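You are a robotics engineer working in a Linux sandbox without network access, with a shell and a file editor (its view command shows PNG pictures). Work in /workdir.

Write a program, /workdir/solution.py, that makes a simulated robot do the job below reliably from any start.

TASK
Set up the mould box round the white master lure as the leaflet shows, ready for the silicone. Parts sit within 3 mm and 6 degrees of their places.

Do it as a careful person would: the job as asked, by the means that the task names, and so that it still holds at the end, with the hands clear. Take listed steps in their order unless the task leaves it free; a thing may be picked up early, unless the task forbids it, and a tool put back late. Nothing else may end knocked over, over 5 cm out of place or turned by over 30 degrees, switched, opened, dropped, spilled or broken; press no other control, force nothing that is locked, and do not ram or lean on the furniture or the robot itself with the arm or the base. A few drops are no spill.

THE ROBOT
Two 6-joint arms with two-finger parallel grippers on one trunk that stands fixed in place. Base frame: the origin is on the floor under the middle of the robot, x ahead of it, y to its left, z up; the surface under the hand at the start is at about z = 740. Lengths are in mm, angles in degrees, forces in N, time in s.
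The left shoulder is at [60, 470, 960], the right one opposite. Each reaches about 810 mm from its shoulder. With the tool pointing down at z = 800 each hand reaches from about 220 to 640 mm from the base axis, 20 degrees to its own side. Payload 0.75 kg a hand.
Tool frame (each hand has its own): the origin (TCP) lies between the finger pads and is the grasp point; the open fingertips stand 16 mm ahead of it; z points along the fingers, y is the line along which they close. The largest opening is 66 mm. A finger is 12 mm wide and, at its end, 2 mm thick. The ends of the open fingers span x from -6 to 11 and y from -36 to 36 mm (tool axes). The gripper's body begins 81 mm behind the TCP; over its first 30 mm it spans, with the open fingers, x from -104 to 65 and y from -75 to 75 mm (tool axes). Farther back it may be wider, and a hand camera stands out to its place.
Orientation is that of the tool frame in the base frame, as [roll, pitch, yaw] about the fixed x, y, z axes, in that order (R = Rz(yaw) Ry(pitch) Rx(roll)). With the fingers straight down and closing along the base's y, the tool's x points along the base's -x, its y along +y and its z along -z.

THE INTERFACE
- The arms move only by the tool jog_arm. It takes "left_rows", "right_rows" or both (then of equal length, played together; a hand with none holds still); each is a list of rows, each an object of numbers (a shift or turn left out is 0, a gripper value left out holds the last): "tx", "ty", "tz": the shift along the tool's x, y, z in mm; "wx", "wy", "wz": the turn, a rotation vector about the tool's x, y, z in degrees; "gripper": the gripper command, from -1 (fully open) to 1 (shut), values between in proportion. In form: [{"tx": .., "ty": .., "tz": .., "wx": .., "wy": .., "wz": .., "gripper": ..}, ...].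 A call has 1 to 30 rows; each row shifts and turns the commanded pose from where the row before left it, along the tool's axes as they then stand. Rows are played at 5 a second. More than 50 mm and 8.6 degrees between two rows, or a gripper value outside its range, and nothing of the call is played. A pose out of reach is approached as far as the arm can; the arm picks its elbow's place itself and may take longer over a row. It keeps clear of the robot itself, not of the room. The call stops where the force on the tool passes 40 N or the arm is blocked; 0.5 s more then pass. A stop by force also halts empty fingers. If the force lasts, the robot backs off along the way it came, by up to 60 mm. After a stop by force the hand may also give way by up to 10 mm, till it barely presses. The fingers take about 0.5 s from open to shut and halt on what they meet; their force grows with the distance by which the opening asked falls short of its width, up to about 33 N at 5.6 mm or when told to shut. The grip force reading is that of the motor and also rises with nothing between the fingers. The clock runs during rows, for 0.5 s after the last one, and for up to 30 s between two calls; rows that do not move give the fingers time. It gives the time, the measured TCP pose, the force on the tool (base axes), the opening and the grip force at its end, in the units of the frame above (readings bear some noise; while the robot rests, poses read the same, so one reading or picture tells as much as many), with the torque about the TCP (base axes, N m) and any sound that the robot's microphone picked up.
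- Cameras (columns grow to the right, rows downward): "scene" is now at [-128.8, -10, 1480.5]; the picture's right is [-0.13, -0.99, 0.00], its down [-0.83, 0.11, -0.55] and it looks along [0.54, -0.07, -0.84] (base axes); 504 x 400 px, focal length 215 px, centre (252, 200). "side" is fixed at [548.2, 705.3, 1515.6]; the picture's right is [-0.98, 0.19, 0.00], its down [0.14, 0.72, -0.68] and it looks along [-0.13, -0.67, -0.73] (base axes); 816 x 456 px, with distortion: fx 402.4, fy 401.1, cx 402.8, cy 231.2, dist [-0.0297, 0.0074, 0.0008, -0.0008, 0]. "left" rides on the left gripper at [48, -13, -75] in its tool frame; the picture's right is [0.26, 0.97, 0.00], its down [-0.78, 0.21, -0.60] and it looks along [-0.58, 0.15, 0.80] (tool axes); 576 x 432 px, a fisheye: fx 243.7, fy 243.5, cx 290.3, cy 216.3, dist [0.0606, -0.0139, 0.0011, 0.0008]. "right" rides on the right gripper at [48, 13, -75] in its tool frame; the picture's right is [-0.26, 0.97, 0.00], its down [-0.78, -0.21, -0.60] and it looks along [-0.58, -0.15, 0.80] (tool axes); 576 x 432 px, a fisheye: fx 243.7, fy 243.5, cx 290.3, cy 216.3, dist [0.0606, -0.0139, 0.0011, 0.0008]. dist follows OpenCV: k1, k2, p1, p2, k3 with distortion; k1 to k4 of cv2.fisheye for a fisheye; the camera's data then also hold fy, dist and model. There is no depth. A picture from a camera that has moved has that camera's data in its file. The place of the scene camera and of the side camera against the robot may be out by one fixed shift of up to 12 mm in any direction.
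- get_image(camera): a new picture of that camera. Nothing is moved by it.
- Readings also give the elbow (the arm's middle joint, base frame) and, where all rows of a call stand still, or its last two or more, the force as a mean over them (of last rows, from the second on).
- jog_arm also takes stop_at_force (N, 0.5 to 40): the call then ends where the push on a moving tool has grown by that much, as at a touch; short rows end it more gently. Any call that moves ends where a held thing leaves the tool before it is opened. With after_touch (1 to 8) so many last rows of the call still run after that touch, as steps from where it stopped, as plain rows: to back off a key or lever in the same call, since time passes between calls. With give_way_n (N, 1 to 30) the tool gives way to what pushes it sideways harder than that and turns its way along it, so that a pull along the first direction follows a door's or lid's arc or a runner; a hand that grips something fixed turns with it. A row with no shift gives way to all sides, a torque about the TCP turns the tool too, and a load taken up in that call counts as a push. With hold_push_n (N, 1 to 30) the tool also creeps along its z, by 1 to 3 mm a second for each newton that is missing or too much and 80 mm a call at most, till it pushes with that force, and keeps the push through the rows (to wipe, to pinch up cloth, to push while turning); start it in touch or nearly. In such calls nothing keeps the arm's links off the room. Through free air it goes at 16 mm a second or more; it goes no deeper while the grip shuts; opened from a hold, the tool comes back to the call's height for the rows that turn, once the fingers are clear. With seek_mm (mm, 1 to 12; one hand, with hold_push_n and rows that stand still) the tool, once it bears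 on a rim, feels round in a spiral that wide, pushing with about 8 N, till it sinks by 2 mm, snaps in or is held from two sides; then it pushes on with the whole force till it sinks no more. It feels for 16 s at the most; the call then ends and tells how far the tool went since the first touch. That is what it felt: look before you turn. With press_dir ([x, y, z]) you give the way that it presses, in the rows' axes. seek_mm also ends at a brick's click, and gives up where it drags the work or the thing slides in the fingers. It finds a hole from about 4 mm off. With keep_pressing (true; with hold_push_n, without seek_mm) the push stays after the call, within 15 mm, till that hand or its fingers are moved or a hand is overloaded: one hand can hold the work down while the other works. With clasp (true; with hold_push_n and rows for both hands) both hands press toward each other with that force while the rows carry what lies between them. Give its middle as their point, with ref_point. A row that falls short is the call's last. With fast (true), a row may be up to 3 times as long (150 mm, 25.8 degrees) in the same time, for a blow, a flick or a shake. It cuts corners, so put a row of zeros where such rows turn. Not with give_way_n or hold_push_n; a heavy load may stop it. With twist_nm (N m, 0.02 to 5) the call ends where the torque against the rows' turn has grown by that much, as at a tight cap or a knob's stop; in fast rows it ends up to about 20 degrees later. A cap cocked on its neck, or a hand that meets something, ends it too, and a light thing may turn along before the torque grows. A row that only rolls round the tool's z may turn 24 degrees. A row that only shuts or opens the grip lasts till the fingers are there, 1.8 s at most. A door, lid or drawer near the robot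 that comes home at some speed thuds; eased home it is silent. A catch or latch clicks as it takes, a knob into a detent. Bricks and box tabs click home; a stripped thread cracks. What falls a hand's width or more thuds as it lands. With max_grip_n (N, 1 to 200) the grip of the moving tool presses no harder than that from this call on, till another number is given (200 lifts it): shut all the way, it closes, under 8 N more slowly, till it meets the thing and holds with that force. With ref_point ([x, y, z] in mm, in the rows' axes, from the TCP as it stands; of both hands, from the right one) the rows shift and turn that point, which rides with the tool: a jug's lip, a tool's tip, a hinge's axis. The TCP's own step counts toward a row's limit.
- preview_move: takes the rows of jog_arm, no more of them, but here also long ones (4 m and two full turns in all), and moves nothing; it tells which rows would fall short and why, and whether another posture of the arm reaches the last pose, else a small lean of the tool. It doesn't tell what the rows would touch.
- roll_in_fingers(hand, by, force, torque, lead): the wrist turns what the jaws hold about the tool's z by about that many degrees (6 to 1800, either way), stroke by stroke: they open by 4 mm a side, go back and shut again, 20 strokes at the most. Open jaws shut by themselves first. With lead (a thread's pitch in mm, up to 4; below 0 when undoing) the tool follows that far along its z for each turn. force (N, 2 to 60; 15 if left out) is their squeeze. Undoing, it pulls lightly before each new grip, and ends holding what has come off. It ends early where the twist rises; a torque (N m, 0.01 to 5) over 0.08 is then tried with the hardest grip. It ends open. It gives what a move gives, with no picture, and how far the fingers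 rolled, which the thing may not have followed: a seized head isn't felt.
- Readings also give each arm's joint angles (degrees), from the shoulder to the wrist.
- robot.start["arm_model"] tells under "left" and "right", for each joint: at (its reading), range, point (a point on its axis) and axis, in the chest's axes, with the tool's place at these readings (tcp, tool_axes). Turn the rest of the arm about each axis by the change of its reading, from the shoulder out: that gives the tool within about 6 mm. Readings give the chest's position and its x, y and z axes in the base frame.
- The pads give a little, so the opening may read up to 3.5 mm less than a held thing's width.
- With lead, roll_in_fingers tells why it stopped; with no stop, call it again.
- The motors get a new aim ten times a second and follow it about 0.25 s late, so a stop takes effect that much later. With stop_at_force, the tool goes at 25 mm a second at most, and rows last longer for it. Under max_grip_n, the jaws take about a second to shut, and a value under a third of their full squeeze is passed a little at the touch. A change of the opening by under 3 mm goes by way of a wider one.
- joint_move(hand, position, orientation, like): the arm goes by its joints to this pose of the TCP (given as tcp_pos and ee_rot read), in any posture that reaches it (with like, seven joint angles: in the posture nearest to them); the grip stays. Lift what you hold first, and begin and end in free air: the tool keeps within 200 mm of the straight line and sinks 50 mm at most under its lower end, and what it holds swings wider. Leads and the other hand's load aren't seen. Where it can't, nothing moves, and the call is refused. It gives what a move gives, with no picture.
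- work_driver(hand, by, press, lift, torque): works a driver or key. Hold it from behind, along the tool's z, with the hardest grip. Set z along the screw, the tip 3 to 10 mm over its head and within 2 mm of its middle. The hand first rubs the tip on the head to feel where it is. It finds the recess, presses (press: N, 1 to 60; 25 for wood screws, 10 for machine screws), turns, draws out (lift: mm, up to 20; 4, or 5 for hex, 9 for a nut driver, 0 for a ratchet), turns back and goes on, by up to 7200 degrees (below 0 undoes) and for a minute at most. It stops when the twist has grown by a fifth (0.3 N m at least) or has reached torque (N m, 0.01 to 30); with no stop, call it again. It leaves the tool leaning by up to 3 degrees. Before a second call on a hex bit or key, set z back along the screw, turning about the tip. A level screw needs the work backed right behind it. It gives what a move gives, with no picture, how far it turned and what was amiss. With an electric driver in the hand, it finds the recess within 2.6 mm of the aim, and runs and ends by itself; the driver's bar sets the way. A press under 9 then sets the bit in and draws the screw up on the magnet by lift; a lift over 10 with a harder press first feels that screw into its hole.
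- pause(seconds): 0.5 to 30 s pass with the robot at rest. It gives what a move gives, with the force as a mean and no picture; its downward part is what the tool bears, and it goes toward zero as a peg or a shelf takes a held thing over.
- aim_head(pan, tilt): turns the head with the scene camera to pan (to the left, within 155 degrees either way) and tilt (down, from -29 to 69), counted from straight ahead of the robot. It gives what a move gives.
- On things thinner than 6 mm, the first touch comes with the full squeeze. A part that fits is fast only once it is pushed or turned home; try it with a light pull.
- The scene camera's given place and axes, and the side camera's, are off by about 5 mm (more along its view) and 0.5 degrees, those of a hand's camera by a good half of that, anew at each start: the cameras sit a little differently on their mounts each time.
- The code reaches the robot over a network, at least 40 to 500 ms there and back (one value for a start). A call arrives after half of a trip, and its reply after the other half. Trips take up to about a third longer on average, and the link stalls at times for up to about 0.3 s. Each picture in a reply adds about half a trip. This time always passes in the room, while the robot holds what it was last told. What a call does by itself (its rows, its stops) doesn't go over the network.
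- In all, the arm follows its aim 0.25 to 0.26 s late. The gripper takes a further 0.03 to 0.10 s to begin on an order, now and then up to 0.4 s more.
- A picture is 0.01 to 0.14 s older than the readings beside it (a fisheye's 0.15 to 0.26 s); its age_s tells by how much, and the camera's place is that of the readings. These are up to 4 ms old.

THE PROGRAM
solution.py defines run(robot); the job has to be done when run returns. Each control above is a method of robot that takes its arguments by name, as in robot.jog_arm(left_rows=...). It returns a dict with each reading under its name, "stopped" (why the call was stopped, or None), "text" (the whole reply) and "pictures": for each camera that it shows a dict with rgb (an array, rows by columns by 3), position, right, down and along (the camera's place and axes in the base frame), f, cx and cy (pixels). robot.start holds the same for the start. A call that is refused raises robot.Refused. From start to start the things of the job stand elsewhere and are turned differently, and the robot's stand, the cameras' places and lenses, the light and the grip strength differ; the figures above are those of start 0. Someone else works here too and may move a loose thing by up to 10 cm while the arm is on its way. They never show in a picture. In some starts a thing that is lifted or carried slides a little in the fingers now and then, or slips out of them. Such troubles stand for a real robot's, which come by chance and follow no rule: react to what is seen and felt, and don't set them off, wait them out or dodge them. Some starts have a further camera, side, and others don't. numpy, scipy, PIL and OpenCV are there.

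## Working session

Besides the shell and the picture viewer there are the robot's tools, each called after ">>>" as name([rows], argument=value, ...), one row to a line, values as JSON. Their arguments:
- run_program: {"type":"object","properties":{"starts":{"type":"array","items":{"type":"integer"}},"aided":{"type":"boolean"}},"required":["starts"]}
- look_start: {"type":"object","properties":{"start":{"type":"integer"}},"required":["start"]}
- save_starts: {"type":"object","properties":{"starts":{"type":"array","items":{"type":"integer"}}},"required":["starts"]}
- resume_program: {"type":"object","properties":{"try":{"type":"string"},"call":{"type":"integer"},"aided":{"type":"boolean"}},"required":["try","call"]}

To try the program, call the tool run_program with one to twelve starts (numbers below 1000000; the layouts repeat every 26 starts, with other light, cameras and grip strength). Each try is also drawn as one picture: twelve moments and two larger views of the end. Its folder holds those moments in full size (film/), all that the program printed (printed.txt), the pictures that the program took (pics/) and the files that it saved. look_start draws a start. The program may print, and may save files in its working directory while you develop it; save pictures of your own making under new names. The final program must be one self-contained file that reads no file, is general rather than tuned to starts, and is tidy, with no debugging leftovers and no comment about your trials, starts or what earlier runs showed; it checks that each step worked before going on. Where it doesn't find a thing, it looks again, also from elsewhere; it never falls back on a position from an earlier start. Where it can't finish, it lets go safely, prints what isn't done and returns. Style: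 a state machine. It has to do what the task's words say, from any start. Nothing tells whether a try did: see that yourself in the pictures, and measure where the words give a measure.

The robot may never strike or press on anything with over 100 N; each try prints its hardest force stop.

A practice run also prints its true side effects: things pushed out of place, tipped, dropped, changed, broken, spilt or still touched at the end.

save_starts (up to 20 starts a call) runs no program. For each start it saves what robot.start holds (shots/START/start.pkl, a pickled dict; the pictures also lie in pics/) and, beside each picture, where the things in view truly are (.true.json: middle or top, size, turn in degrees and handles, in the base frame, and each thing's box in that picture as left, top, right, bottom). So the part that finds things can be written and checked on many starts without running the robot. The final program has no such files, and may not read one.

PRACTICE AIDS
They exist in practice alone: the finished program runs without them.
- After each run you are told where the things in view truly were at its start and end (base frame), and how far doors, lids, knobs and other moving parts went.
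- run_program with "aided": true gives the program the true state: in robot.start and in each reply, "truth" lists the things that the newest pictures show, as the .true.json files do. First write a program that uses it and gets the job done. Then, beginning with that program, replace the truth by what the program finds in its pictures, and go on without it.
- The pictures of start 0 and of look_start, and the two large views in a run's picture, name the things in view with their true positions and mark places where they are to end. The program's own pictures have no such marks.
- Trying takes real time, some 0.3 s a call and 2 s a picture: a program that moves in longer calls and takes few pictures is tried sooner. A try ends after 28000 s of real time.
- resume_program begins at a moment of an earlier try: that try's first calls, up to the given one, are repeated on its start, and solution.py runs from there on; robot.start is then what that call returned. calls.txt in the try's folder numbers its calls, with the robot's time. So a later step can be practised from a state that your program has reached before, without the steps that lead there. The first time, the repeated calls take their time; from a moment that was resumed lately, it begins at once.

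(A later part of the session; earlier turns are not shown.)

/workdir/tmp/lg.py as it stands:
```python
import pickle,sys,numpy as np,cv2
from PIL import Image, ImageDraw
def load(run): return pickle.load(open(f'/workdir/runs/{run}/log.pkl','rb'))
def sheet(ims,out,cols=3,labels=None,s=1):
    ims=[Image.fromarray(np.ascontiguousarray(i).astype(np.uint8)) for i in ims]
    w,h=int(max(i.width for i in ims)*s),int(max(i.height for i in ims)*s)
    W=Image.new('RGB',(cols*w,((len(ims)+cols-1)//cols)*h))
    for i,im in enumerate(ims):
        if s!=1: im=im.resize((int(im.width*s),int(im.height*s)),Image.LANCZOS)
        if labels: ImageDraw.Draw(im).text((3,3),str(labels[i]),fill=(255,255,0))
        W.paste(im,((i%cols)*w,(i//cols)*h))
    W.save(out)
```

```bash
cd /workdir && cat parts/00*.py parts/10_math.py parts/20_shapes.py parts/25_parts.py
```

```text
import itertools

import cv2
import numpy as np
from scipy.ndimage import gaussian_filter1d
from scipy.optimize import least_squares, linear_sum_assignment
from scipy.spatial import ConvexHull
from scipy.spatial.transform import Rotation

cv2.setNumThreads(1)
RNG = np.random.default_rng(0)

# ---------------------------------------------------------------- poses (mm, degrees)

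X, Y, Z = np.eye(3)
norm = np.linalg.norm


def unit(v):
    return v / (norm(v, axis=-1, keepdims=True) + 1e-12)


def rot(w):
    return cv2.Rodrigues(np.radians(np.asarray(w, float)))[0]


def rx(a):
    return rot(X * a)


def ry(a):
    return rot(Y * a)


def rz(a):
    return rot(Z * a)


def rotvec(R):
    return np.degrees(Rotation.from_matrix(R).as_rotvec())


def pose(R=None, p=(0, 0, 0)):
    T = np.eye(4)
    if R is not None:
        T[:3, :3] = R
    T[:3, 3] = p
    return T


def shift(*p):
    return pose(None, np.hstack(p))


def inv(T):
    return pose(T[:3, :3].T, -T[:3, :3].T @ T[:3, 3])


def apply(T, points):
    return np.asarray(points, float) @ T[:3, :3].T + T[:3, 3]


def step(d):
    """The pose that shifts by d[:3] and turns by d[3:]."""
    return pose(rot(d[3:]), d[:3])


def gap(A, B):
    """The step that leads from pose A to pose B, in A's axes."""
    D = inv(A) @ B
    return np.r_[D[:3, 3], rotvec(D[:3, :3])]


def nudge(T, d):
    """T shifted and turned about its own origin, along the base's axes."""
    return pose(rot(d[3:]) @ T[:3, :3], T[:3, 3] + d[:3])


def heading(v):
    return np.degrees(np.arctan2(v[1], v[0]))


def angle(a, b):
    return np.degrees(np.arccos(np.clip(unit(a) @ unit(b), -1, 1)))


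def wrap(a):
    return (a + 180.) % 360. - 180.


def turn_onto(a, b):
    """The least rotation that takes direction a to direction b."""
    return rot(unit(np.cross(a, b)) * angle(a, b))


# ---------------------------------------------------------------- the arms' kinematics

HANDS = {'left': -1, 'right': 1}
DOWN = np.diag([-1., 1, -1])
UPPER_ARM, ELBOW_BEND, FOREARM, WRIST_TO_TCP = 305.85, 11.225, 300., 199.75


def shoulder(hand):
    return np.array([60., -470. * HANDS[hand], 960.])


def links(hand, q):
    """The tool's pose, each joint's axis, and a point on each axis."""
    s, base = HANDS[hand], shoulder(hand)
    waist = rz(s * q[0])
    fore = waist @ ry(q[1] + q[2])
    rolled = fore @ rz(s * q[3])
    R = rolled @ ry(q[4]) @ rz(s * q[5])
    elbow = base + waist @ ry(q[1] + ELBOW_BEND)[:, 2] * UPPER_ARM
    wrist = elbow + fore[:, 2] * FOREARM
    axes = np.array([s * Z, waist[:, 1], waist[:, 1], s * fore[:, 2], rolled[:, 1], s * R[:, 2]])
    return pose(R, wrist + R[:, 2] * WRIST_TO_TCP), axes, np.array([base, base, elbow, wrist, wrist, wrist])


def forward(hand, q):
    return links(hand, q)[0]


def inverse(hand, T):
    """Joint angles for one tool pose or a stack of them; the elbow is straight where a pose is out of reach."""
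    s = HANDS[hand]
    w = T[..., :3, 3] - T[..., :3, 2] * WRIST_TO_TCP - shoulder(hand)
    c = np.clip(((w * w).sum(-1) - UPPER_ARM ** 2 - FOREARM ** 2) / (2 * UPPER_ARM * FOREARM), -1, 1)
    bend, waist = np.arccos(c), np.arctan2(w[..., 1], w[..., 0])
    lean = (np.arctan2(np.hypot(w[..., 0], w[..., 1]), w[..., 2])
            - np.arctan2(FOREARM * np.sin(bend), UPPER_ARM + FOREARM * c))
    across = np.stack([-np.sin(waist), np.cos(waist), 0 * waist], -1)
    fore = np.stack([np.cos(waist) * np.sin(lean + bend), np.sin(waist) * np.sin(lean + bend), np.cos(lean + bend)], -1)
    M = np.stack([np.cross(across, fore), across, fore], -2) @ T[..., :3, :3]
    q = np.stack([s * waist, lean, bend, s * np.arctan2(M[..., 1, 2], M[..., 0, 2]),
                  np.arccos(np.clip(M[..., 2, 2], -1, 1)), s * np.arctan2(M[..., 2, 1], -M[..., 2, 0])], -1)
    return np.degrees(q) + (0, -ELBOW_BEND, ELBOW_BEND, 0, 0, 0)


def strain(q, slack=0.):
    """How awkward postures are; infinite beyond the joints' ranges, at full stretch or with a straight wrist."""
    waist, lean, elbow, roll, pitch, spin = np.moveaxis(q, -1, 0)
    fold = 110 + 8 * np.cos(np.radians(spin))
    room = np.min([115 - np.abs(waist), 66 - lean, elbow - 26, 150 - elbow, 125 - np.abs(roll), pitch - 18, fold - pitch,
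                   166 - np.abs(spin)], 0)
    cost = (np.maximum(48 - elbow, 0) / 18) ** 2 + (np.maximum(40 - pitch, 0) / 18) ** 2 + .3 * (spin / 170) ** 4
    return np.where(room + slack > 0, cost, np.inf)


def gravity_load(hand, q):
    """The torque (N m) that the arm's own weight puts on each joint."""
    T, axes, points = links(hand, q)
    masses = ((1, .8, .3 * points[1] + .7 * points[2]), (2, .75, .4 * points[2] + .6 * points[3]),
              (5, .75, apply(T, (-20, 0, -100))))
    load = np.zeros(6)
    for last, mass, at in masses:
        load[:last + 1] += (np.cross(at - points, -9.81e-3 * mass * Z) * axes).sum(1)[:last + 1]
    return load


# ---------------------------------------------------------------- shapes

class Solid:
    """A convex piece of a shape."""

    def __init__(self, points):
        hull = ConvexHull(np.asarray(points, float))
        self.planes = np.unique(hull.equations.round(4), axis=0)
        self.points = hull.points[hull.vertices]
        self.middle = (self.points.min(0) + self.points.max(0)) / 2
        self.radius = norm(self.points - self.middle, axis=1).max()

    def distance(self, points):
        return (points @ self.planes[:, :3].T + self.planes[:, 3]).max(-1)

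    def hides(self, eye, points, grow=0.):
        """Which of the points lie behind this solid as seen from the eye."""
        hidden = np.zeros(len(points), bool)
        near = norm(np.cross(unit(points - eye), self.middle - eye), axis=1) < self.radius + 3 * abs(grow)
        if near.any():
            a = self.planes[:, :3] @ eye + self.planes[:, 3] - grow
            b = points[near] @ self.planes[:, :3].T + self.planes[:, 3] - grow
            t = a / (a - b + 1e-12)
            enter = np.where(a > 0, np.where(b < 0, t, 9), 0).max(1)
            hidden[near] = enter < np.where((a <= 0) & (b > 0), t, 1).min(1)
        return hidden


def block(xs, ys, zs):
    return Solid(list(itertools.product(xs, ys, zs)))


def rectangle(x, y, at=(0, 0)):
    return np.array([(x, -y), (x, y), (-x, y), (-x, -y)], float) + at


def circle(radius, at=(0, 0), count=16):
    a = np.arange(count) * 2 * np.pi / count
    return radius * np.c_[np.cos(a), np.sin(a)] + at


def crease(a, b, face, other, spacing=2.5):
    """Samples along an edge: point, direction and the normals of the faces that meet there."""
    a, b = np.asarray(a, float), np.asarray(b, float)
    count = max(1, int(round(norm(b - a) / spacing)))
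    along = (np.arange(count)[:, None] + .5) / count
    return np.hstack([a + along * (b - a), np.tile(np.r_[unit(b - a), face, other], (count, 1))])


def rim(outline, z, face=Z, spacing=2.5):
    """The creases round an anticlockwise outline; a clockwise one is the rim of a hole."""
    ends = np.c_[outline, np.full(len(outline), z)]
    return np.vstack([crease(a, b, face, unit(np.cross(b - a, Z)), spacing) for a, b in zip(ends, np.roll(ends, -1, 0))])


def prism(outline, low, high, spacing=2.5):
    outline = np.asarray(outline, float)
    sides = unit(np.cross(np.c_[np.roll(outline, -1, 0) - outline, np.zeros(len(outline))], Z))
    upright = [crease((*p, low), (*p, high), a, b, spacing)
               for p, a, b in zip(outline, sides, np.roll(sides, 1, 0)) if np.cross(b, a)[2] > .5]
    return np.vstack([rim(outline, high, Z, spacing), rim(outline, low, -Z, spacing), *upright])


def apply_to_creases(T, creases):
    return np.hstack([apply(T, creases[:, :3]), (creases[:, 3:].reshape(-1, 3) @ T[:3, :3].T).reshape(-1, 9)])


def polyhedron(points, spacing=1.5):
    """The creases of the convex body round the points."""
    hull = ConvexHull(points)
    faces = hull.equations[:, :3]
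    return np.vstack([crease(*hull.points[np.delete(hull.simplices[i], k)], faces[i], faces[j], spacing)
                      for i, around in enumerate(hull.neighbors) for k, j in enumerate(around)
                      if i < j and faces[i] @ faces[j] < .9999])


def skin_of(rings):
    """Pairs of neighbouring points, each with its normal, on the smooth body through a stack of closed rings."""
    normals = unit(np.cross(np.roll(rings, -1, 1) - np.roll(rings, 1, 1), np.gradient(rings, axis=0)))
    grid = np.dstack([rings, normals])
    return np.vstack([np.dstack([grid, np.roll(grid, 1, 1)]).reshape(-1, 12),
                      np.dstack([grid[1:, ::4], grid[:-1, ::4]]).reshape(-1, 12)])


class Shape:
    """What a thing looks like and the room it takes: creases, a smooth skin, convex solids."""

    def __init__(self, solids, creases=(), skin=()):
        self.solids = solids
        self.creases = np.vstack([np.zeros((0, 12)), *creases])
        self.skin = np.vstack([np.zeros((0, 12)), *skin])
        self.corners = np.vstack([s.points for s in solids])
        self.radius = norm(self.corners, axis=1).max()

    def hides(self, eye, points, grow=0.):
        return np.any([s.hides(eye, points, grow) for s in self.solids], 0)

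    def outline(self, eye):
        """Points and directions of the edges seen from the eye, and which of them border the background."""
        c = self.creases
        sight = unit(eye - c[:, :3])
        front = np.c_[(sight * c[:, 6:9]).sum(1), (sight * c[:, 9:]).sum(1)]
        sharp = (c[:, 6:9] * c[:, 9:]).sum(1) < .8
        seen = (front.max(1) > .02) & (sharp | (front.min(1) < 0) | (c[:, 6:9] == c[:, 9:]).all(1))
        a, b = (((eye - self.skin[:, i:i + 3]) * self.skin[:, i + 3:i + 6]).sum(1) for i in (0, 6))
        grazed = a * b < 0
        share = (a[grazed] / (a - b)[grazed])[:, None]
        contour = self.skin[grazed, :6] * (1 - share) + self.skin[grazed, 6:] * share
        points = np.vstack([c[seen, :3], contour[:, :3]])
        outward = np.vstack([c[seen, 6:9] + c[seen, 9:], contour[:, 3:]])
        along = np.vstack([c[seen, 3:6], unit(np.cross(eye - contour[:, :3], contour[:, 3:]))])
        along[(np.cross(along, points - eye) * outward).sum(1) < 0] *= -1
        border = np.r_[front[seen].min(1) < 0, np.ones(grazed.sum(), bool)]
        clear = ~self.hides(eye, points, -.4)
        return points[clear], along[clear], border[clear]


def finger_solids(side):
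    """One finger, with the inner face of its tip at y = 0."""
    blade = [(-1.2, 0, 16), (9, 0, 16), (-1.2, 1.5, 16), (9.4, 1.5, 16),
             (-27, 7, -57.5), (20, 5.4, -39.5), (21, 24.5, -41.5), (-8, 28, -59.5), (20, 7.5, -59.5)]
    knuckle = [(x, y, z) for x, z in circle(10.5, (17.5, -51), 12) for y in (7, 28.5)]
    root = list(itertools.product((-22, 19.5), (7.3, 29), (-57.5, -82)))
    return [Solid(np.array(points) * (1, side, 1)) for points in (blade, knuckle, root)]


FINGERS = {side: Shape(finger_solids(side)) for side in (1, -1)}
TIP = np.array([4., 0, 16])


def finger_poses(tool, opening):
    return [(FINGERS[side], tool @ shift(0, side * opening / 2, 0)) for side in (1, -1)]


def finger_outline(opening):
    """The finger edges that stand out against the background in the hand's own camera."""
    lines = []
    for side in (1, -1):
        edges = [((-2.94, .52, 10.5), (-24.7, 6.48, -51.5)), ((9.83, 1.55, 12.5), (16.85, 16.64, -22.5))]
        lines += [crease(*((np.array(e) + (0, opening / 2, 0)) * (1, side, 1)), X, X, 1.5) for e in edges]
    return Shape([block((0, 1), (0, 1), (90, 91))], lines)


# ---------------------------------------------------------------- the parts, each about its own middle

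TABLE, BOARD = 740., 749.
PLATE_TOP, RECESS_DEPTH, SOCKET_DEPTH = 11.25, 2.3, 11.
SOCKETS = [(x, y) for x in (103, -103) for y in (32, -32)]
BED_TOP = 8.
HOLES = [(x, y) for x in (-79, 66.2) for y in (19, -19)]
CAVITY_X = [-84.5, -83, -80, -76, -70, -62, -54, -45, -35, -25, -12, 0, 15, 30, 45, 58, 62, 65]
CAVITY_LEFT = [1.2, 3.5, 7.2, 9.9, 12.3, 14.7, 16.6, 18.6, 20.6, 21.2, 20.1, 18.4, 15.2, 11.8, 8.5, 5.5, 4.2, 1.8]
CAVITY_RIGHT = [-.8, -2.8, -5.5, -7.8, -11, -14.4, -16.4, -17.1, -17.5, -17.6, -17.2, -16.8, -14.6, -12, -9.6, -7.1, -5.4, -2.4]


def plate_shape():
    top, floor = PLATE_TOP, PLATE_TOP - RECESS_DEPTH
    solids = [block((-135, 135), (-60, 60), (-top, top - SOCKET_DEPTH)), block((-92.5, 92.5), (-29.5, 29.5), (0, floor)),
              block((-100.5, 100.5), (-21.5, 21.5), (0, floor))]
    creases = [prism(rectangle(135, 60), -top, top, 4)]
    for s in (1, -1):
        solids += [block((-135, 135), (s * 42.5, s * 60), (0, top)), block((s * 113.5, s * 135), (-60, 60), (0, top)),
                   block((-92.5, 92.5), (s * 29.5, s * 60), (0, top)), block((s * 100.5, s * 135), (-21.5, 21.5), (0, top))]
        for a, b, inward in (((-90, 29.5), (90, 29.5), -Y), ((100.5, -20), (100.5, 20), -X)):
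            a, b = s * np.array(a), s * np.array(b)
            creases += [crease((*a, floor), (*b, floor), s * inward, s * inward, 4),
                        crease((*a, top), (*b, top), -s * inward, -s * inward, 4)]
    for x, y in SOCKETS:
        edge = rim(rectangle(10.5, 10.5, (x, y))[::-1], top)
        creases.append(edge[(np.abs(edge[:, 0]) > 100.5) | (np.abs(edge[:, 1]) > 29.5)])
    return Shape(solids, creases)


def bed_shape():
    corner = [(100, 21), (92.1, 21), (92.1, 29)]
    half = [(x, -y) for x, y in corner[::-1]] + corner
    cavity = list(zip(CAVITY_X, CAVITY_LEFT)) + list(zip(CAVITY_X, CAVITY_RIGHT))[::-1]
    pocket = [(69.2, 4.7), (98.5, 10.6), (98.5, -10.6), (69.2, -4.7)]
    holes = [cavity, pocket] + [circle(5, at)[::-1] for at in HOLES]
    return Shape([block((-100, 100), (-21, 21), (-8, 8)), block((-92.1, 92.1), (-29, 29), (-8, 8))],
                 [prism(half + [(-x, -y) for x, y in half], -8, 8, 3)] + [rim(np.array(h), BED_TOP, Z, 3) for h in holes])


def lure_shape():
    x = np.r_[-83.9, -83.5, np.arange(-82.5, 64, 2), 64.4, 64.9]
    left, right = (np.interp(x, CAVITY_X, side) for side in (CAVITY_LEFT, CAVITY_RIGHT))
    half, a = np.maximum((left - right) / 2 - .9, .4)[:, None], np.arange(24) * np.pi / 12
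    rings = np.stack([x[:, None] + 0 * a, (left + right)[:, None] / 2 + half * np.cos(a), .54 * half * np.sin(a)], -1)
    rings -= LURE_AT
    return Shape([Solid(rings[i:j:4, ::3].reshape(-1, 3) * (1, .92, .92)) for i, j in ((1, 46), (45, 78))],
                 skin=[skin_of(rings)])


def wedge_shape():
    points = np.array([(x, side * y, z - 9.5) for side in (1, -1) for x, y, z in (
        (-14, 3.8, 0), (14, 10, 0), (-14, 3.7, 10), (14, 10, 11), (-12.9, 2.5, 13.9), (12.3, 7.8, 18.6))])
    return Shape([Solid(points)], [polyhedron(points)])


def peg_shape():
    def ring(radius, z):
        return np.c_[circle(radius), np.full(16, z)]
    shoulder_rim = rim(circle(4.5), 8.5)
    shoulder_rim[:, 6:9] = unit(shoulder_rim[:, 9:] + .7 * Z)
    return Shape([Solid(np.vstack([ring(4, -10.5), ring(4.5, 8.5), ring(2.6, 10.5)]))],
                 [rim(circle(4), -10.5, -Z), shoulder_rim, rim(circle(2.6), 10.5)],
                 [skin_of(np.array([ring(4 + .5 * k, -10 + 18 * k) for k in np.linspace(0, 1, 13)]))])


def post_shape():
    side = [(9.85, -9.85), (9.85, -3.2), (5.4, -3.2), (5.4, 3.2), (9.85, 3.2)]
    outline = [(rz(90 * k) @ (x, y, 0))[:2] for k in range(4) for x, y in side]
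    bars = [block((s * 3.2, s * 9.85), (t * 3.2, t * 9.85), (-31, 31)) for s in (1, -1) for t in (1, -1)]
    return Shape([block((-5.4, 5.4), (-5.4, 5.4), (-31, 31))] + bars, [prism(outline, -31, 31, 2)])


def wall_shape(half):
    points = np.array([(s * x, t * y, z) for s in (1, -1) for t in (1, -1) for z in (25, -25)
                       for x, y in ((half - 1.3, 2.3), (half, 1.3))])
    return Shape([Solid(points)], [polyhedron(points, 2.5)])


def board_shape(fittings):
    """A wooden board, its top at z = 0, with blocks (x, y, half length, half width, height) on it."""
    boxes = [((0, 0, 145, 120), -9, 0)] + [(f[:4], 0, f[4]) for f in fittings]
    return Shape([block((x - a, x + a), (y - b, y + b), (low, high)) for (x, y, a, b), low, high in boxes],
                 [prism(rectangle(a, b, (x, y)), low, high, 4) for (x, y, a, b), low, high in boxes])


LURE_AT = np.array([-9.5, 1.7, 0])
PLATE, BED = plate_shape(), bed_shape()
LURE, WEDGE, PEG, POST = lure_shape(), wedge_shape(), peg_shape(), post_shape()
LONG_WALL, SHORT_WALL = wall_shape(97), wall_shape(26)
PARTS_BOARD = board_shape([(100, 0, 15, 90, 7)])
WALLS_BOARD = board_shape([(-85, 0, 21, 105, 7)] + [(x + side * 7, end * y, 4, 15, 12) for side in (1, -1) for end in (1, -1)
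                                                    for x, y in ((-15, 55), (50, 60), (115, 60))])

cat: 'parts/00*.py': No such file or directory
```

```bash
cd /workdir && cat parts/30_vision.py parts/40_scene.py
```

```text
# ---------------------------------------------------------------- pictures

class View:
    """A picture with its lens and the camera's pose in the base frame."""

    def __init__(self, picture):
        self.rgb = np.ascontiguousarray(picture['rgb'][..., :3])
        self.focal = np.array([picture['f'], picture.get('fy', picture['f'])])
        self.centre = np.array([picture['cx'], picture['cy']])
        self.fisheye = picture.get('model') == 'fisheye'
        self.dist = np.array(picture.get('dist', np.zeros(4)), float)[:4] * (1, 1, self.fisheye, self.fisheye)
        u, _, vt = np.linalg.svd(np.column_stack([picture['right'], picture['down'], picture['along']]))
        self.pose = pose(u @ vt, picture['position'])
        self.tone = np.log(cv2.GaussianBlur(self.rgb.astype(np.float32), (0, 0), .7) + 40)
        self.arm, self.joints, self.opening, self.mount, self.carried = None, None, 0., np.eye(4), []

    def _stretch(self, t):
        return 1 + np.polyval([*self.dist[::-1], 0], t * t)

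    def image_of(self, points):
        """Pixels of points in the camera's own frame."""
        r = np.hypot(points[..., 0], points[..., 1]) + 1e-9
        t = np.arctan2(r, points[..., 2])
        t = np.minimum(t, 1.5) if self.fisheye else np.tan(np.minimum(t, 1.2))
        return points[..., :2] * (t * self._stretch(t) / r)[..., None] * self.focal + self.centre

    def project(self, points):
        return self.image_of(apply(inv(self.pose), points))

    def rays(self, pixels):
        x = (np.asarray(pixels, float) - self.centre) / self.focal
        t = r = norm(x, axis=-1) + 1e-9
        for _ in range(6):
            t = r / self._stretch(t)
        t = t if self.fisheye else np.arctan(t)
        return np.concatenate([x * (np.sin(t) / r)[..., None], np.cos(t)[..., None]], -1) @ self.pose[:3, :3].T

    def on_plane(self, pixels, z):
        rays = self.rays(pixels)
        return self.eye + rays * ((z - self.eye[2]) / np.minimum(rays[..., 2], -1e-3))[..., None]

    @property
    def eye(self):
        return self.pose[:3, 3]

    @property
    def tool(self):
        return self.pose @ inv(self.mount)

    def framed(self, pixels, margin=4):
        height, width = self.rgb.shape[:2]
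        inside = ((pixels >= margin) & (pixels < (width - 1 - margin, height - 1 - margin))).all(-1)
        return inside & (norm(pixels - self.centre, axis=-1) < (1.15 * self.focal[0] - margin if self.fisheye else 1e4))

    def sees(self, points, blockers=(), grow=1.2):
        """Which points are in the picture and hidden neither by the fingers nor by the blockers."""
        seen = self.framed(self.project(points))
        for shape, T in [*(finger_poses(self.tool, self.opening) if self.arm else ()), *blockers]:
            if seen.any():
                local = inv(T)
                seen[seen] = ~shape.hides(apply(local, self.eye), apply(local, points[seen]), grow)
        return seen


def sample(image, pixels):
    pixels = pixels.astype(np.float32)
    return cv2.remap(image, pixels[..., 0], pixels[..., 1], cv2.INTER_LINEAR, borderMode=cv2.BORDER_REPLICATE)


class Edges:
    """The edges that a shape at pose T shows in a view, and how they shift with that pose."""

    def __init__(self, view, shape, T, blockers=(), most=500):
        points, along, border = shape.outline(apply(inv(T), view.eye))
        keep = np.flatnonzero(view.sees(apply(T, points), blockers))
        keep = keep[np.linspace(0, len(keep) - 1, min(most, len(keep))).astype(int)]
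        points, along, M = points[keep], along[keep], inv(view.pose) @ T
        self.view, self.points, self.border, self.count = view, points, border[keep], len(keep)
        self.pixels = view.image_of(apply(M, points))
        slopes = np.stack([view.image_of(apply(M, points + .01 * e)) - self.pixels for e in np.eye(3)], -1) / .01
        self.tangent = unit(np.einsum('nij,nj->ni', slopes, along))
        self.normal = self.tangent[:, ::-1] * (1, -1)
        moves = np.einsum('ni,nij->nj', self.normal, slopes)
        self.jacobian = np.hstack([moves, np.radians(np.cross(points, moves))])

    def strength(self, reach):
        """How much the picture changes across each edge, at offsets of half a pixel up to the reach."""
        offsets = np.arange(-reach - 1, reach + 1.01, .5)
        at = self.pixels[:, None] + offsets[:, None] * self.normal[:, None]
        tone = sum(sample(self.view.tone, at + k * self.tangent[:, None]) for k in (-1.3, 0, 1.3)) / 3
        slope = (tone[:, 4:] - tone[:, :-4]) / 2
        grey = slope.mean(2)
        return offsets[2:-2], np.sqrt(grey ** 2 + 4 * ((slope - grey[..., None]) ** 2).mean(2))

    def nearest(self, reach):
        """Offset and strength of the picture's edge nearest to each of the shape's."""
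        offsets, E = self.strength(reach + 1)
        peak = (E[:, 1:-1] >= E[:, :-2]) & (E[:, 1:-1] > E[:, 2:])
        merit = peak * np.minimum(E[:, 1:-1], 2 * CLEAR_EDGE) * np.exp(-(offsets[1:-1] / reach) ** 2)
        k, i = merit.argmax(1) + 1, np.arange(self.count)
        a, b, c = E[i, k - 1], E[i, k], E[i, k + 1]
        return offsets[k] + .25 * (a - c) / np.minimum(a - 2 * b + c, -1e-6), b * (merit.max(1) > 0)


CLEAR_EDGE = .05


class Match:
    """A shape's pose as found in pictures, with how well it is pinned down and borne out."""

    def __init__(self, T, information=np.zeros((6, 6)), score=0., count=0):
        self.pose, self.information, self.score, self.count = T, information, score, count


def search(shape, T, views, spread, blockers=(), scales=(1, .5, .25)):
    """Tries poses round T, spread as given (columns: one-sigma steps), for the one richest in edges."""
    for scale in scales:
        tries = RNG.normal(size=(1500, spread.shape[1])) @ spread.T * scale * RNG.uniform(.3, 1.3, (1500, 1))
        tries[0], merit = 0, np.zeros(1500)
        for view in views:
            edges = Edges(view, shape, T, blockers, 200)
            if edges.count:
                moved = tries @ edges.jacobian.T
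                reach = int(min(45, np.percentile(np.abs(moved), 98) + 3))
                E = gaussian_filter1d(np.minimum(edges.strength(reach)[1] / (2 * CLEAR_EDGE), 1), max(1, reach / 6), 1)
                index = np.clip(np.round((moved + reach) * 2).astype(int), 0, E.shape[1] - 1)
                merit += E[np.arange(edges.count), index].sum(1)
        T = T @ step(tries[merit.argmax()])
    return T


def refine(shape, T, views, spread, blockers=(), reaches=(4, 3, 2, 2), anchor=None):
    """Draws the shape's edges onto the pictures' by robust least squares, within the spread."""
    held = np.zeros(spread.shape[1]) if anchor is None else np.linalg.lstsq(spread, gap(anchor, T), rcond=None)[0]
    for reach in reaches:
        edges = [e for e in (Edges(view, shape, T, blockers) for view in views) if e.count]
        if sum(e.count for e in edges) < 8:
            return Match(T)
        offset, strength = np.hstack([e.nearest(reach) for e in edges])
        J = np.vstack([e.jacobian for e in edges])
        A, d = J @ spread, np.zeros(spread.shape[1])
        for _ in range(6):
            weight = np.minimum(strength / CLEAR_EDGE, 1) ** 2 / (1 + ((offset - A @ d) / (.3 * reach)) ** 2) ** 2
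            d = np.linalg.solve(A.T @ (A * weight[:, None]) + np.eye(len(d)), A.T @ (weight * offset) - held)
        T, held = T @ step(spread @ d), held + d
    agrees = (np.abs(offset - A @ d) < .9) * np.minimum(strength / CLEAR_EDGE, 1)
    return Match(T, J.T @ (J * weight[:, None]), agrees.mean(), len(agrees))


def locate(shape, T, views, spread, blockers=(), tries=1):
    matches = [refine(shape, search(shape, T, views, spread, blockers), views, spread, blockers, anchor=T)
               for _ in range(tries)]
    return max(matches, key=lambda m: m.score)


def spread_about(T, frame, sigmas):
    """Steps of the pose T that shift it along, and turn it about, the axes of another frame."""
    columns = [gap(T, frame @ step(np.eye(6)[i] * .01) @ inv(frame) @ T) * s / .01 for i, s in enumerate(sigmas) if s]
    return np.array(columns).T


# ---------------------------------------------------------------- kinds of part and how they are gripped

class Kind:
    """A kind of part. Grips are tool poses in the part's frame; rough ones serve only to fetch it nearer."""

    def __init__(self, name, shape, width, depth, symmetries, spots, spins=(0,), tilts=50, skews=(0,)):
        self.name, self.shape, self.width, self.depth = name, shape, width, depth
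        self.symmetries = np.array([pose(R) for R in symmetries])
        self.low, self.high = shape.corners.min(0), shape.corners.max(0)
        choices = list(itertools.product(spots, spins, np.arange(-tilts, tilts + 1, 5), skews))
        self.grips = np.array([pose(rz(spin + skew) @ ry(tilt) @ DOWN, spot[:3]) @ shift(-TIP)
                               for spot, spin, tilt, skew in choices])
        self.grip_costs = np.array([spot[3] + abs(skew) / 8 for spot, _, _, skew in choices])
        self.rough = np.array([skew != 0 for *_, skew in choices])
        cloud = np.vstack([shape.corners, shape.creases[::4, :3], shape.skin[::40, :3]])
        self.cloud = cloud[np.linspace(0, len(cloud) - 1, min(len(cloud), 90)).astype(int)]


def turns(count):
    return [rz(360 * i / count) for i in range(count)]


WALL_TOP_GRIPS = [(0, 0, 11, 0), (0, 0, 15, .4)]
KINDS = {kind.name: kind for kind in (
    Kind('bed', BED, 58, RECESS_DEPTH, turns(1), [(x, 0, -1, abs(x) / 20) for x in (0, 15, -15, 35, -35)], (0, 180)),
    Kind('lure', LURE, 36, 7, turns(1), [(x, 0, -2.5, abs(x + 10) / 15) for x in (-10, -25, 5)], (0, 180),
         skews=(0, 15, -15, 30, -30, 45, -45)),
    Kind('wedge', WEDGE, 17, 6, turns(1), [(2, 0, 0, 0)], (0, 180), skews=(0, 15, -15, 30, -30)),
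    Kind('peg', PEG, 9, 7, turns(24), [(0, 0, 2, 0), (-1.5, 0, 2, .2), (1.5, 0, 2, .2)], tilts=75),
    Kind('post', POST, 20, SOCKET_DEPTH, turns(4) + [R @ rx(180) for R in turns(4)], [(0, 0, 13, 0), (0, 0, 19, .3), (0, 0, 3, .8)],
         tilts=90, skews=(0,)),
    Kind('long wall', LONG_WALL, 5, 50, turns(2),
         [(x, 0, z, cost + abs(x) / 25) for x in (0, 20, -20, 45, -45) for _, _, z, cost in WALL_TOP_GRIPS]),
    Kind('short wall', SHORT_WALL, 5, 50, turns(2),
         [(x, 0, z, cost + abs(x) / 25) for x in (0, 8, -8) for _, _, z, cost in WALL_TOP_GRIPS], tilts=55))}


class Part:
    def __init__(self, kind, T):
        self.kind, self.pose, self.place = KINDS[kind], T, None


class Place:
    """Where a part belongs, in the frame of the plate or of the bed."""

    def __init__(self, kind, on, at, yaws=(0,)):
        self.kind, self.on, self.poses, self.part = KINDS[kind], on, [pose(rz(yaw), at) for yaw in yaws], None


def places_in_order():
    """The leaflet's steps after the plate, each a list of places."""
    return [[Place('bed', 'plate', (0, 0, PLATE_TOP - RECESS_DEPTH + 8), (0, 180))],
            [Place('lure', 'bed', LURE_AT + (0, 0, BED_TOP + 2.5))],
            [Place('wedge', 'bed', (83.9, 0, BED_TOP - 6 + 9.5))],
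            [Place('peg', 'bed', (x, y, BED_TOP - 7 + 10.5)) for x, y in HOLES],
            [Place('post', 'plate', (x, y, PLATE_TOP - SOCKET_DEPTH + 31)) for x, y in SOCKETS],
            [Place('long wall', 'plate', (0, y, PLATE_TOP + 25)) for y in (32, -32)],
            [Place('short wall', 'plate', (x, 0, PLATE_TOP + 25), (90,)) for x in (103, -103)]]


# ---------------------------------------------------------------- the table and what is in the way on it

def finger_cloud():
    points = np.vstack([polyhedron(solid.points, 5 if i == 0 else 12)[:, :3] for i, solid in enumerate(FINGERS[1].solids)])
    return np.vstack([FINGERS[1].solids[0].points, points[np.unique((points / 5).round(), axis=0, return_index=True)[1]]])


FINGER_CLOUD = finger_cloud()
HAND_BALLS = np.array([(x, y, -96, 16) for x in (-16, 16) for y in np.linspace(-62, 62, 7)]
                      + [(x, y, z, 18) for x, z in ((-88, -108), (-74, -122)) for y in (-8, 8)]
                      + [(-45, 0, -122, 24), (0, 0, -130, 42), (0, 0, -170, 42), (0, 0, -205, 46)], float)
LEAFLET_HALF, LEAFLET_LENGTH, LEAFLET_LEAN = 208., 290., 25.
LEAFLET = Shape([Solid([(x, y, z) for y in (-LEAFLET_HALF, LEAFLET_HALF)
                        for x, _, z in (0 * X, 220 * X, ry(LEAFLET_LEAN) @ Z * LEAFLET_LENGTH)])],
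                [apply_to_creases(pose(ry(LEAFLET_LEAN - 90)), rim(rectangle(LEAFLET_LENGTH / 2, LEAFLET_HALF, (LEAFLET_LENGTH / 2, 0)), 0, Z, 6))])
TABLE_WIDTH, TABLE_CORNER = 1200., 180.
ROOM = Shape([block((0, 900), (0, TABLE_WIDTH), (-60, 0)), block((-600, 900), (-100, 0), (-60, 900))])


class Scene:
    """What is known to stand where."""

    def __init__(self):
        self.fixtures = {}
        self.parts = []
        self.steps = places_in_order()

    @property
    def places(self):
        return sum(self.steps, [])

    def base_of(self, place):
        return self.fixtures['plate'][1] if place.on == 'plate' else self.steps[0][0].part.pose

    def seats(self, place):
        return [self.base_of(place) @ T for T in place.poses]

    def things(self, but=()):
        """Shape and pose of everything, leaving out the named fixtures and the given parts."""
        return ([thing for name, thing in self.fixtures.items() if name not in but]
                + [(p.kind.shape, p.pose) for p in self.parts if p not in but and p.pose is not None])

    def floor(self, points):
        """The height of the bare table or board under each point; nan off the table."""
        x, y, _ = apply(inv(self.fixtures['room'][1]), points).T
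        corner = np.hypot(np.maximum(TABLE_CORNER - x, 0), np.maximum(y - TABLE_WIDTH + TABLE_CORNER, 0))
        z = np.where((y > 0) & (corner < TABLE_CORNER), TABLE, np.nan)
        for name in ('parts board', 'walls board'):
            z[(np.abs(apply(inv(self.fixtures[name][1]), points)[:, :2]) < (145, 120)).all(1)] = BOARD
        return z


class Obstacles:
    """Convex solids in the base frame, for quick distances."""

    def __init__(self, things):
        solids = [(solid, T) for shape, T in things for solid in shape.solids]
        self.planes = [solid.planes @ inv(T) for solid, T in solids]
        corners = [apply(T, solid.points) for solid, T in solids]
        self.low, self.high = np.array([c.min(0) for c in corners]), np.array([c.max(0) for c in corners])

    def distance(self, points, within=25.):
        """Each point's distance from the nearest solid, up to a limit."""
        found = np.full(len(points), within)
        for i in np.flatnonzero(((points.min(0) - within < self.high) & (points.max(0) + within > self.low)).all(1)):
            outside = np.maximum(self.low[i] - points, points - self.high[i]).max(1)
            near = outside < found
            if near.any():
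                d = (points[near] @ self.planes[i][:, :3].T + self.planes[i][:, 3]).max(1)
                found[near] = np.minimum(found[near], np.maximum(d, outside[near]))
        return found

    def from_fingers(self, tools, opening):
        points = np.vstack([(FINGER_CLOUD + (0, opening / 2, 0)) * (1, side, 1) for side in (1, -1)])
        return self.distance(np.vstack([apply(T, points) for T in tools])).min()

    def from_body(self, hand, tools):
        balls = np.vstack([HAND_BALLS, (50, 13 * HANDS[hand], -88, 18)])
        return (self.distance(np.vstack([apply(T, balls[:, :3]) for T in tools]), 70) - np.tile(balls[:, 3], len(tools))).min()
```

```bash
cd /workdir && cat parts/50_arm.py; cat tmp/lib.py; cat src/exp6.py
```

```text
# ---------------------------------------------------------------- one arm

ROW_KEYS = ('tx', 'ty', 'tz', 'wx', 'wy', 'wz')
FRICTION = np.array([.15, 1.05, .4, .12, .2, .14])
FULLY_OPEN = 66.


class Setback(Exception):
    """A step did not go as it should."""


def grip_command(opening):
    return float(np.clip(1 - 2 * opening / FULLY_OPEN, -1, 1))


def tool_jacobian(hand, q, point):
    """How a point riding on the tool (mm) and the tool's turn (degrees) follow the joints."""
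    _, axes, points = links(hand, q)
    return np.vstack([np.radians(np.cross(axes, point - points)).T, axes.T])


class Arm:
    """An arm with its calibration, its hand camera and the allowance for its joints' friction."""

    def __init__(self, robot, hand):
        self.robot, self.hand = robot, hand
        self.errors = np.zeros(15)
        self.read(robot.start)
        self.aim, self.sag, self.sense = self.joints.copy(), np.zeros(6), np.zeros(6)
        self.told_mount = inv(forward(hand, self.joints)) @ View(robot.start['pictures'][hand]).pose
        self.mount = self.told_mount.copy()
        self.part, self.hold = None, None

    def read(self, reply):
        """Joint angles that agree best with both the joint and the pose readings."""
        hand = self.hand
        q = np.delete(np.array(reply[hand + '_joint angles'], float), 2)
        T, told = forward(hand, q), Rotation.from_euler('xyz', reply[hand + '_ee_rot'], degrees=True).as_matrix()
        miss = np.r_[reply[hand + '_tcp_pos'] - T[:3, 3], rotvec(told @ T[:3, :3].T)]
        J = tool_jacobian(hand, q, T[:3, 3])
        self.joints = q + np.linalg.solve(J.T @ J + np.eye(6), J.T @ miss)
        self.opening, self.reply = reply[hand + '_opening'], reply

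    def ends(self, errors):
        """The errors of the shoulder's place and of the tool's, as poses before and after the joints."""
        base = shift(shoulder(self.hand))
        return base @ step(errors[6:12]) @ inv(base), shift(errors[12:])

    def tool_at(self, q, errors=None):
        errors = self.errors if errors is None else errors
        before, after = self.ends(errors)
        return before @ forward(self.hand, q + errors[:6]) @ after

    def joints_for(self, T):
        before, after = self.ends(self.errors)
        return inverse(self.hand, inv(before) @ T @ inv(after)) - self.errors[:6]

    @property
    def tool(self):
        return self.tool_at(self.joints)

    def look(self):
        view = View(self.robot.get_image(camera=self.hand)['pictures'][self.hand])
        q = inverse(self.hand, view.pose @ inv(self.told_mount))
        view.arm, view.opening = self, self.opening
        view.joints = self.joints if np.abs(q - self.joints).max() > 3 else q
        return self.place_view(view)

    def place_view(self, view):
        view.mount, view.pose = self.mount, self.tool_at(view.joints) @ self.mount
        return view

    def play(self, aims, opening=None, **options):
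        """Leads the joints' aims through the list; returns False if the robot broke the move off."""
        rows, q = [], self.aim
        for goal in aims:
            for count in itertools.count(1):
                tools = [forward(self.hand, q + (goal - q) * i / count) for i in range(count + 1)]
                steps = np.array([gap(a, b) for a, b in zip(tools, tools[1:])])
                if max(norm(steps[:, :3], axis=1).max() / 40, norm(steps[:, 3:], axis=1).max() / 8,
                       np.abs(goal - q).max() / count / 9) < 1:
                    break
            rows += [dict(zip(ROW_KEYS, s.round(6).tolist())) for s in steps]
            q = goal
        if opening is not None:
            rows[0]['gripper'] = grip_command(opening)
        for first in range(0, len(rows), 30):
            reply = self.robot.jog_arm(**{self.hand + '_rows': rows[first:first + 30]}, **options)
            self.read(reply)
            if reply['stopped'] or 'short by' in reply['text']:
                self.aim, self.sag, self.sense = self.joints.copy(), np.zeros(6), np.zeros(6)
                return False
        self.aim = q
        return True

    def lag(self, q, sense):
        """How far the joints come to rest from their aims after moving in the given senses."""
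        load = gravity_load(self.hand, q)[1] - 5.5
        return self.sag + np.array([0, .3 + .17 * load, .1, 0, 0, 0]) - sense * (FRICTION + np.eye(6)[1] * .09 * load)

    def follow(self, waypoints, rest=0, learn=.6, **options):
        """Takes the joints themselves through the waypoints, aiming past each by its friction."""
        start, q, sense, aims = self.joints, self.joints, self.sense, []
        for goal in waypoints:
            turned = np.where(np.abs(goal - q) > .03, np.sign(goal - q), sense)
            if np.abs((turned - sense) * FRICTION).max() > .5:
                aims.append(q - self.lag(q, turned * .85))
            aims.append(goal - self.lag(goal, turned))
            q, sense = goal, turned
        done = self.play(aims + aims[-1:] * rest, **options)
        if done:
            self.sense = sense
            self.sag = self.sag + learn * np.clip(self.joints - q, -.8, .8)
        return done


import glob,os,sys,pickle,time
sys.path.insert(0,'/workdir/tmp')
for _f in sorted(glob.glob('/workdir/parts/[0-8]*.py')): exec(compile(open(_f).read(),_f,'exec'))
from lg import load,sheet
np.set_printoptions(suppress=True,linewidth=200,precision=2)
def reading(r,h): return pose(Rotation.from_euler('xyz', r[h + '_ee_rot'], degrees=True).as_matrix(), r[h + '_tcp_pos'])
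def draw(v,items,z=2,im=None,col=(255,0,255),blockers=(),gam=.8):
    if im is None: im=cv2.resize((255*(v.rgb/255.)**gam).astype(np.uint8),None,fx=z,fy=z,interpolation=cv2.INTER_CUBIC)
    for shape,T in items:
        for p in Edges(v,shape,T,blockers,3000).pixels: cv2.circle(im,tuple(np.round(((p+.5)*z-.5)*16).astype(int)),10,col,-1,cv2.LINE_AA,4)
    return im
def crop(im,uv,r,z):
    M=np.array([[z,0,(r-uv[0])*z],[0,z,(r-uv[1])*z]],float); return cv2.warpAffine(im,M,(int(2*r*z),int(2*r*z)),flags=cv2.INTER_CUBIC)
def zoom(v,items,at,r,size=340,blockers=(),gam=.8):
    uv=v.project(np.array(at,float)); z=size/2/r; im=crop((255*(v.rgb/255.)**gam).astype(np.uint8),uv,r,z)
    for k,(shape,T) in enumerate(items):
        for p in Edges(v,shape,T,blockers,3000).pixels: cv2.circle(im,tuple(np.round((p-uv+r)*z*16).astype(int)),10,[(255,0,255),(0,255,255),(0,255,0),(255,255,0)][k%4],-1,cv2.LINE_AA,4)
    return im
import pickle
def run(robot):
    A={h:Arm(robot,h) for h in HANDS}; log=[]; rng=np.random.default_rng(1)
    h='right' if robot.start['left_tcp_pos'][0]*10%2<1 else 'left'; a=A[h]; s=HANDS[h]
    def m(p,az,tilt): return pose(rz(az*s)@ry(-tilt)@DOWN,(p[0],-s*p[1],p[2]))
    pt=np.array([4,0,40.])
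    def err(T): return np.r_[apply(a.tool,pt)-apply(T,pt),rotvec(a.tool[:3,:3]@T[:3,:3].T)]
    try:
      for p,az,tl in(((400,250,880),10,0),((560,200,880),35,20)):
        B=m(p,az,tl)
        for mode in 'ABCD':
          for rep in range(3):
            a.follow([a.joints_for(shift(0,0,40)@B)],rest=1); a.follow([a.joints_for(B)],rest=1); log.append((mode,'arrive',0,err(B)))
            T=B
            for kind,d in(('side',np.r_[rng.normal(size=2)*2,0,rng.normal(size=3)*.5]),('down',np.r_[0,0,-4,0,0,0.])):
                T=nudge(T,d)
                for it in range(4):
                    q=a.joints_for(T)
                    if mode=='A': a.play([a.aim+(q-a.joints)*(1 if it==0 else .8)])
                    if mode=='B': a.follow([q])
                    if mode=='C': a.follow([q],learn=.3,rest=2)
                    if mode=='D': g=a.aim+(q-a.joints)*(1 if it==0 else .6); a.play([a.aim+(g-a.aim)*k/4 for k in(1,2,3,4,4)])
                    log.append((mode,kind,it,err(T)))
    finally: pickle.dump(log,open('log.pkl','wb'))
```

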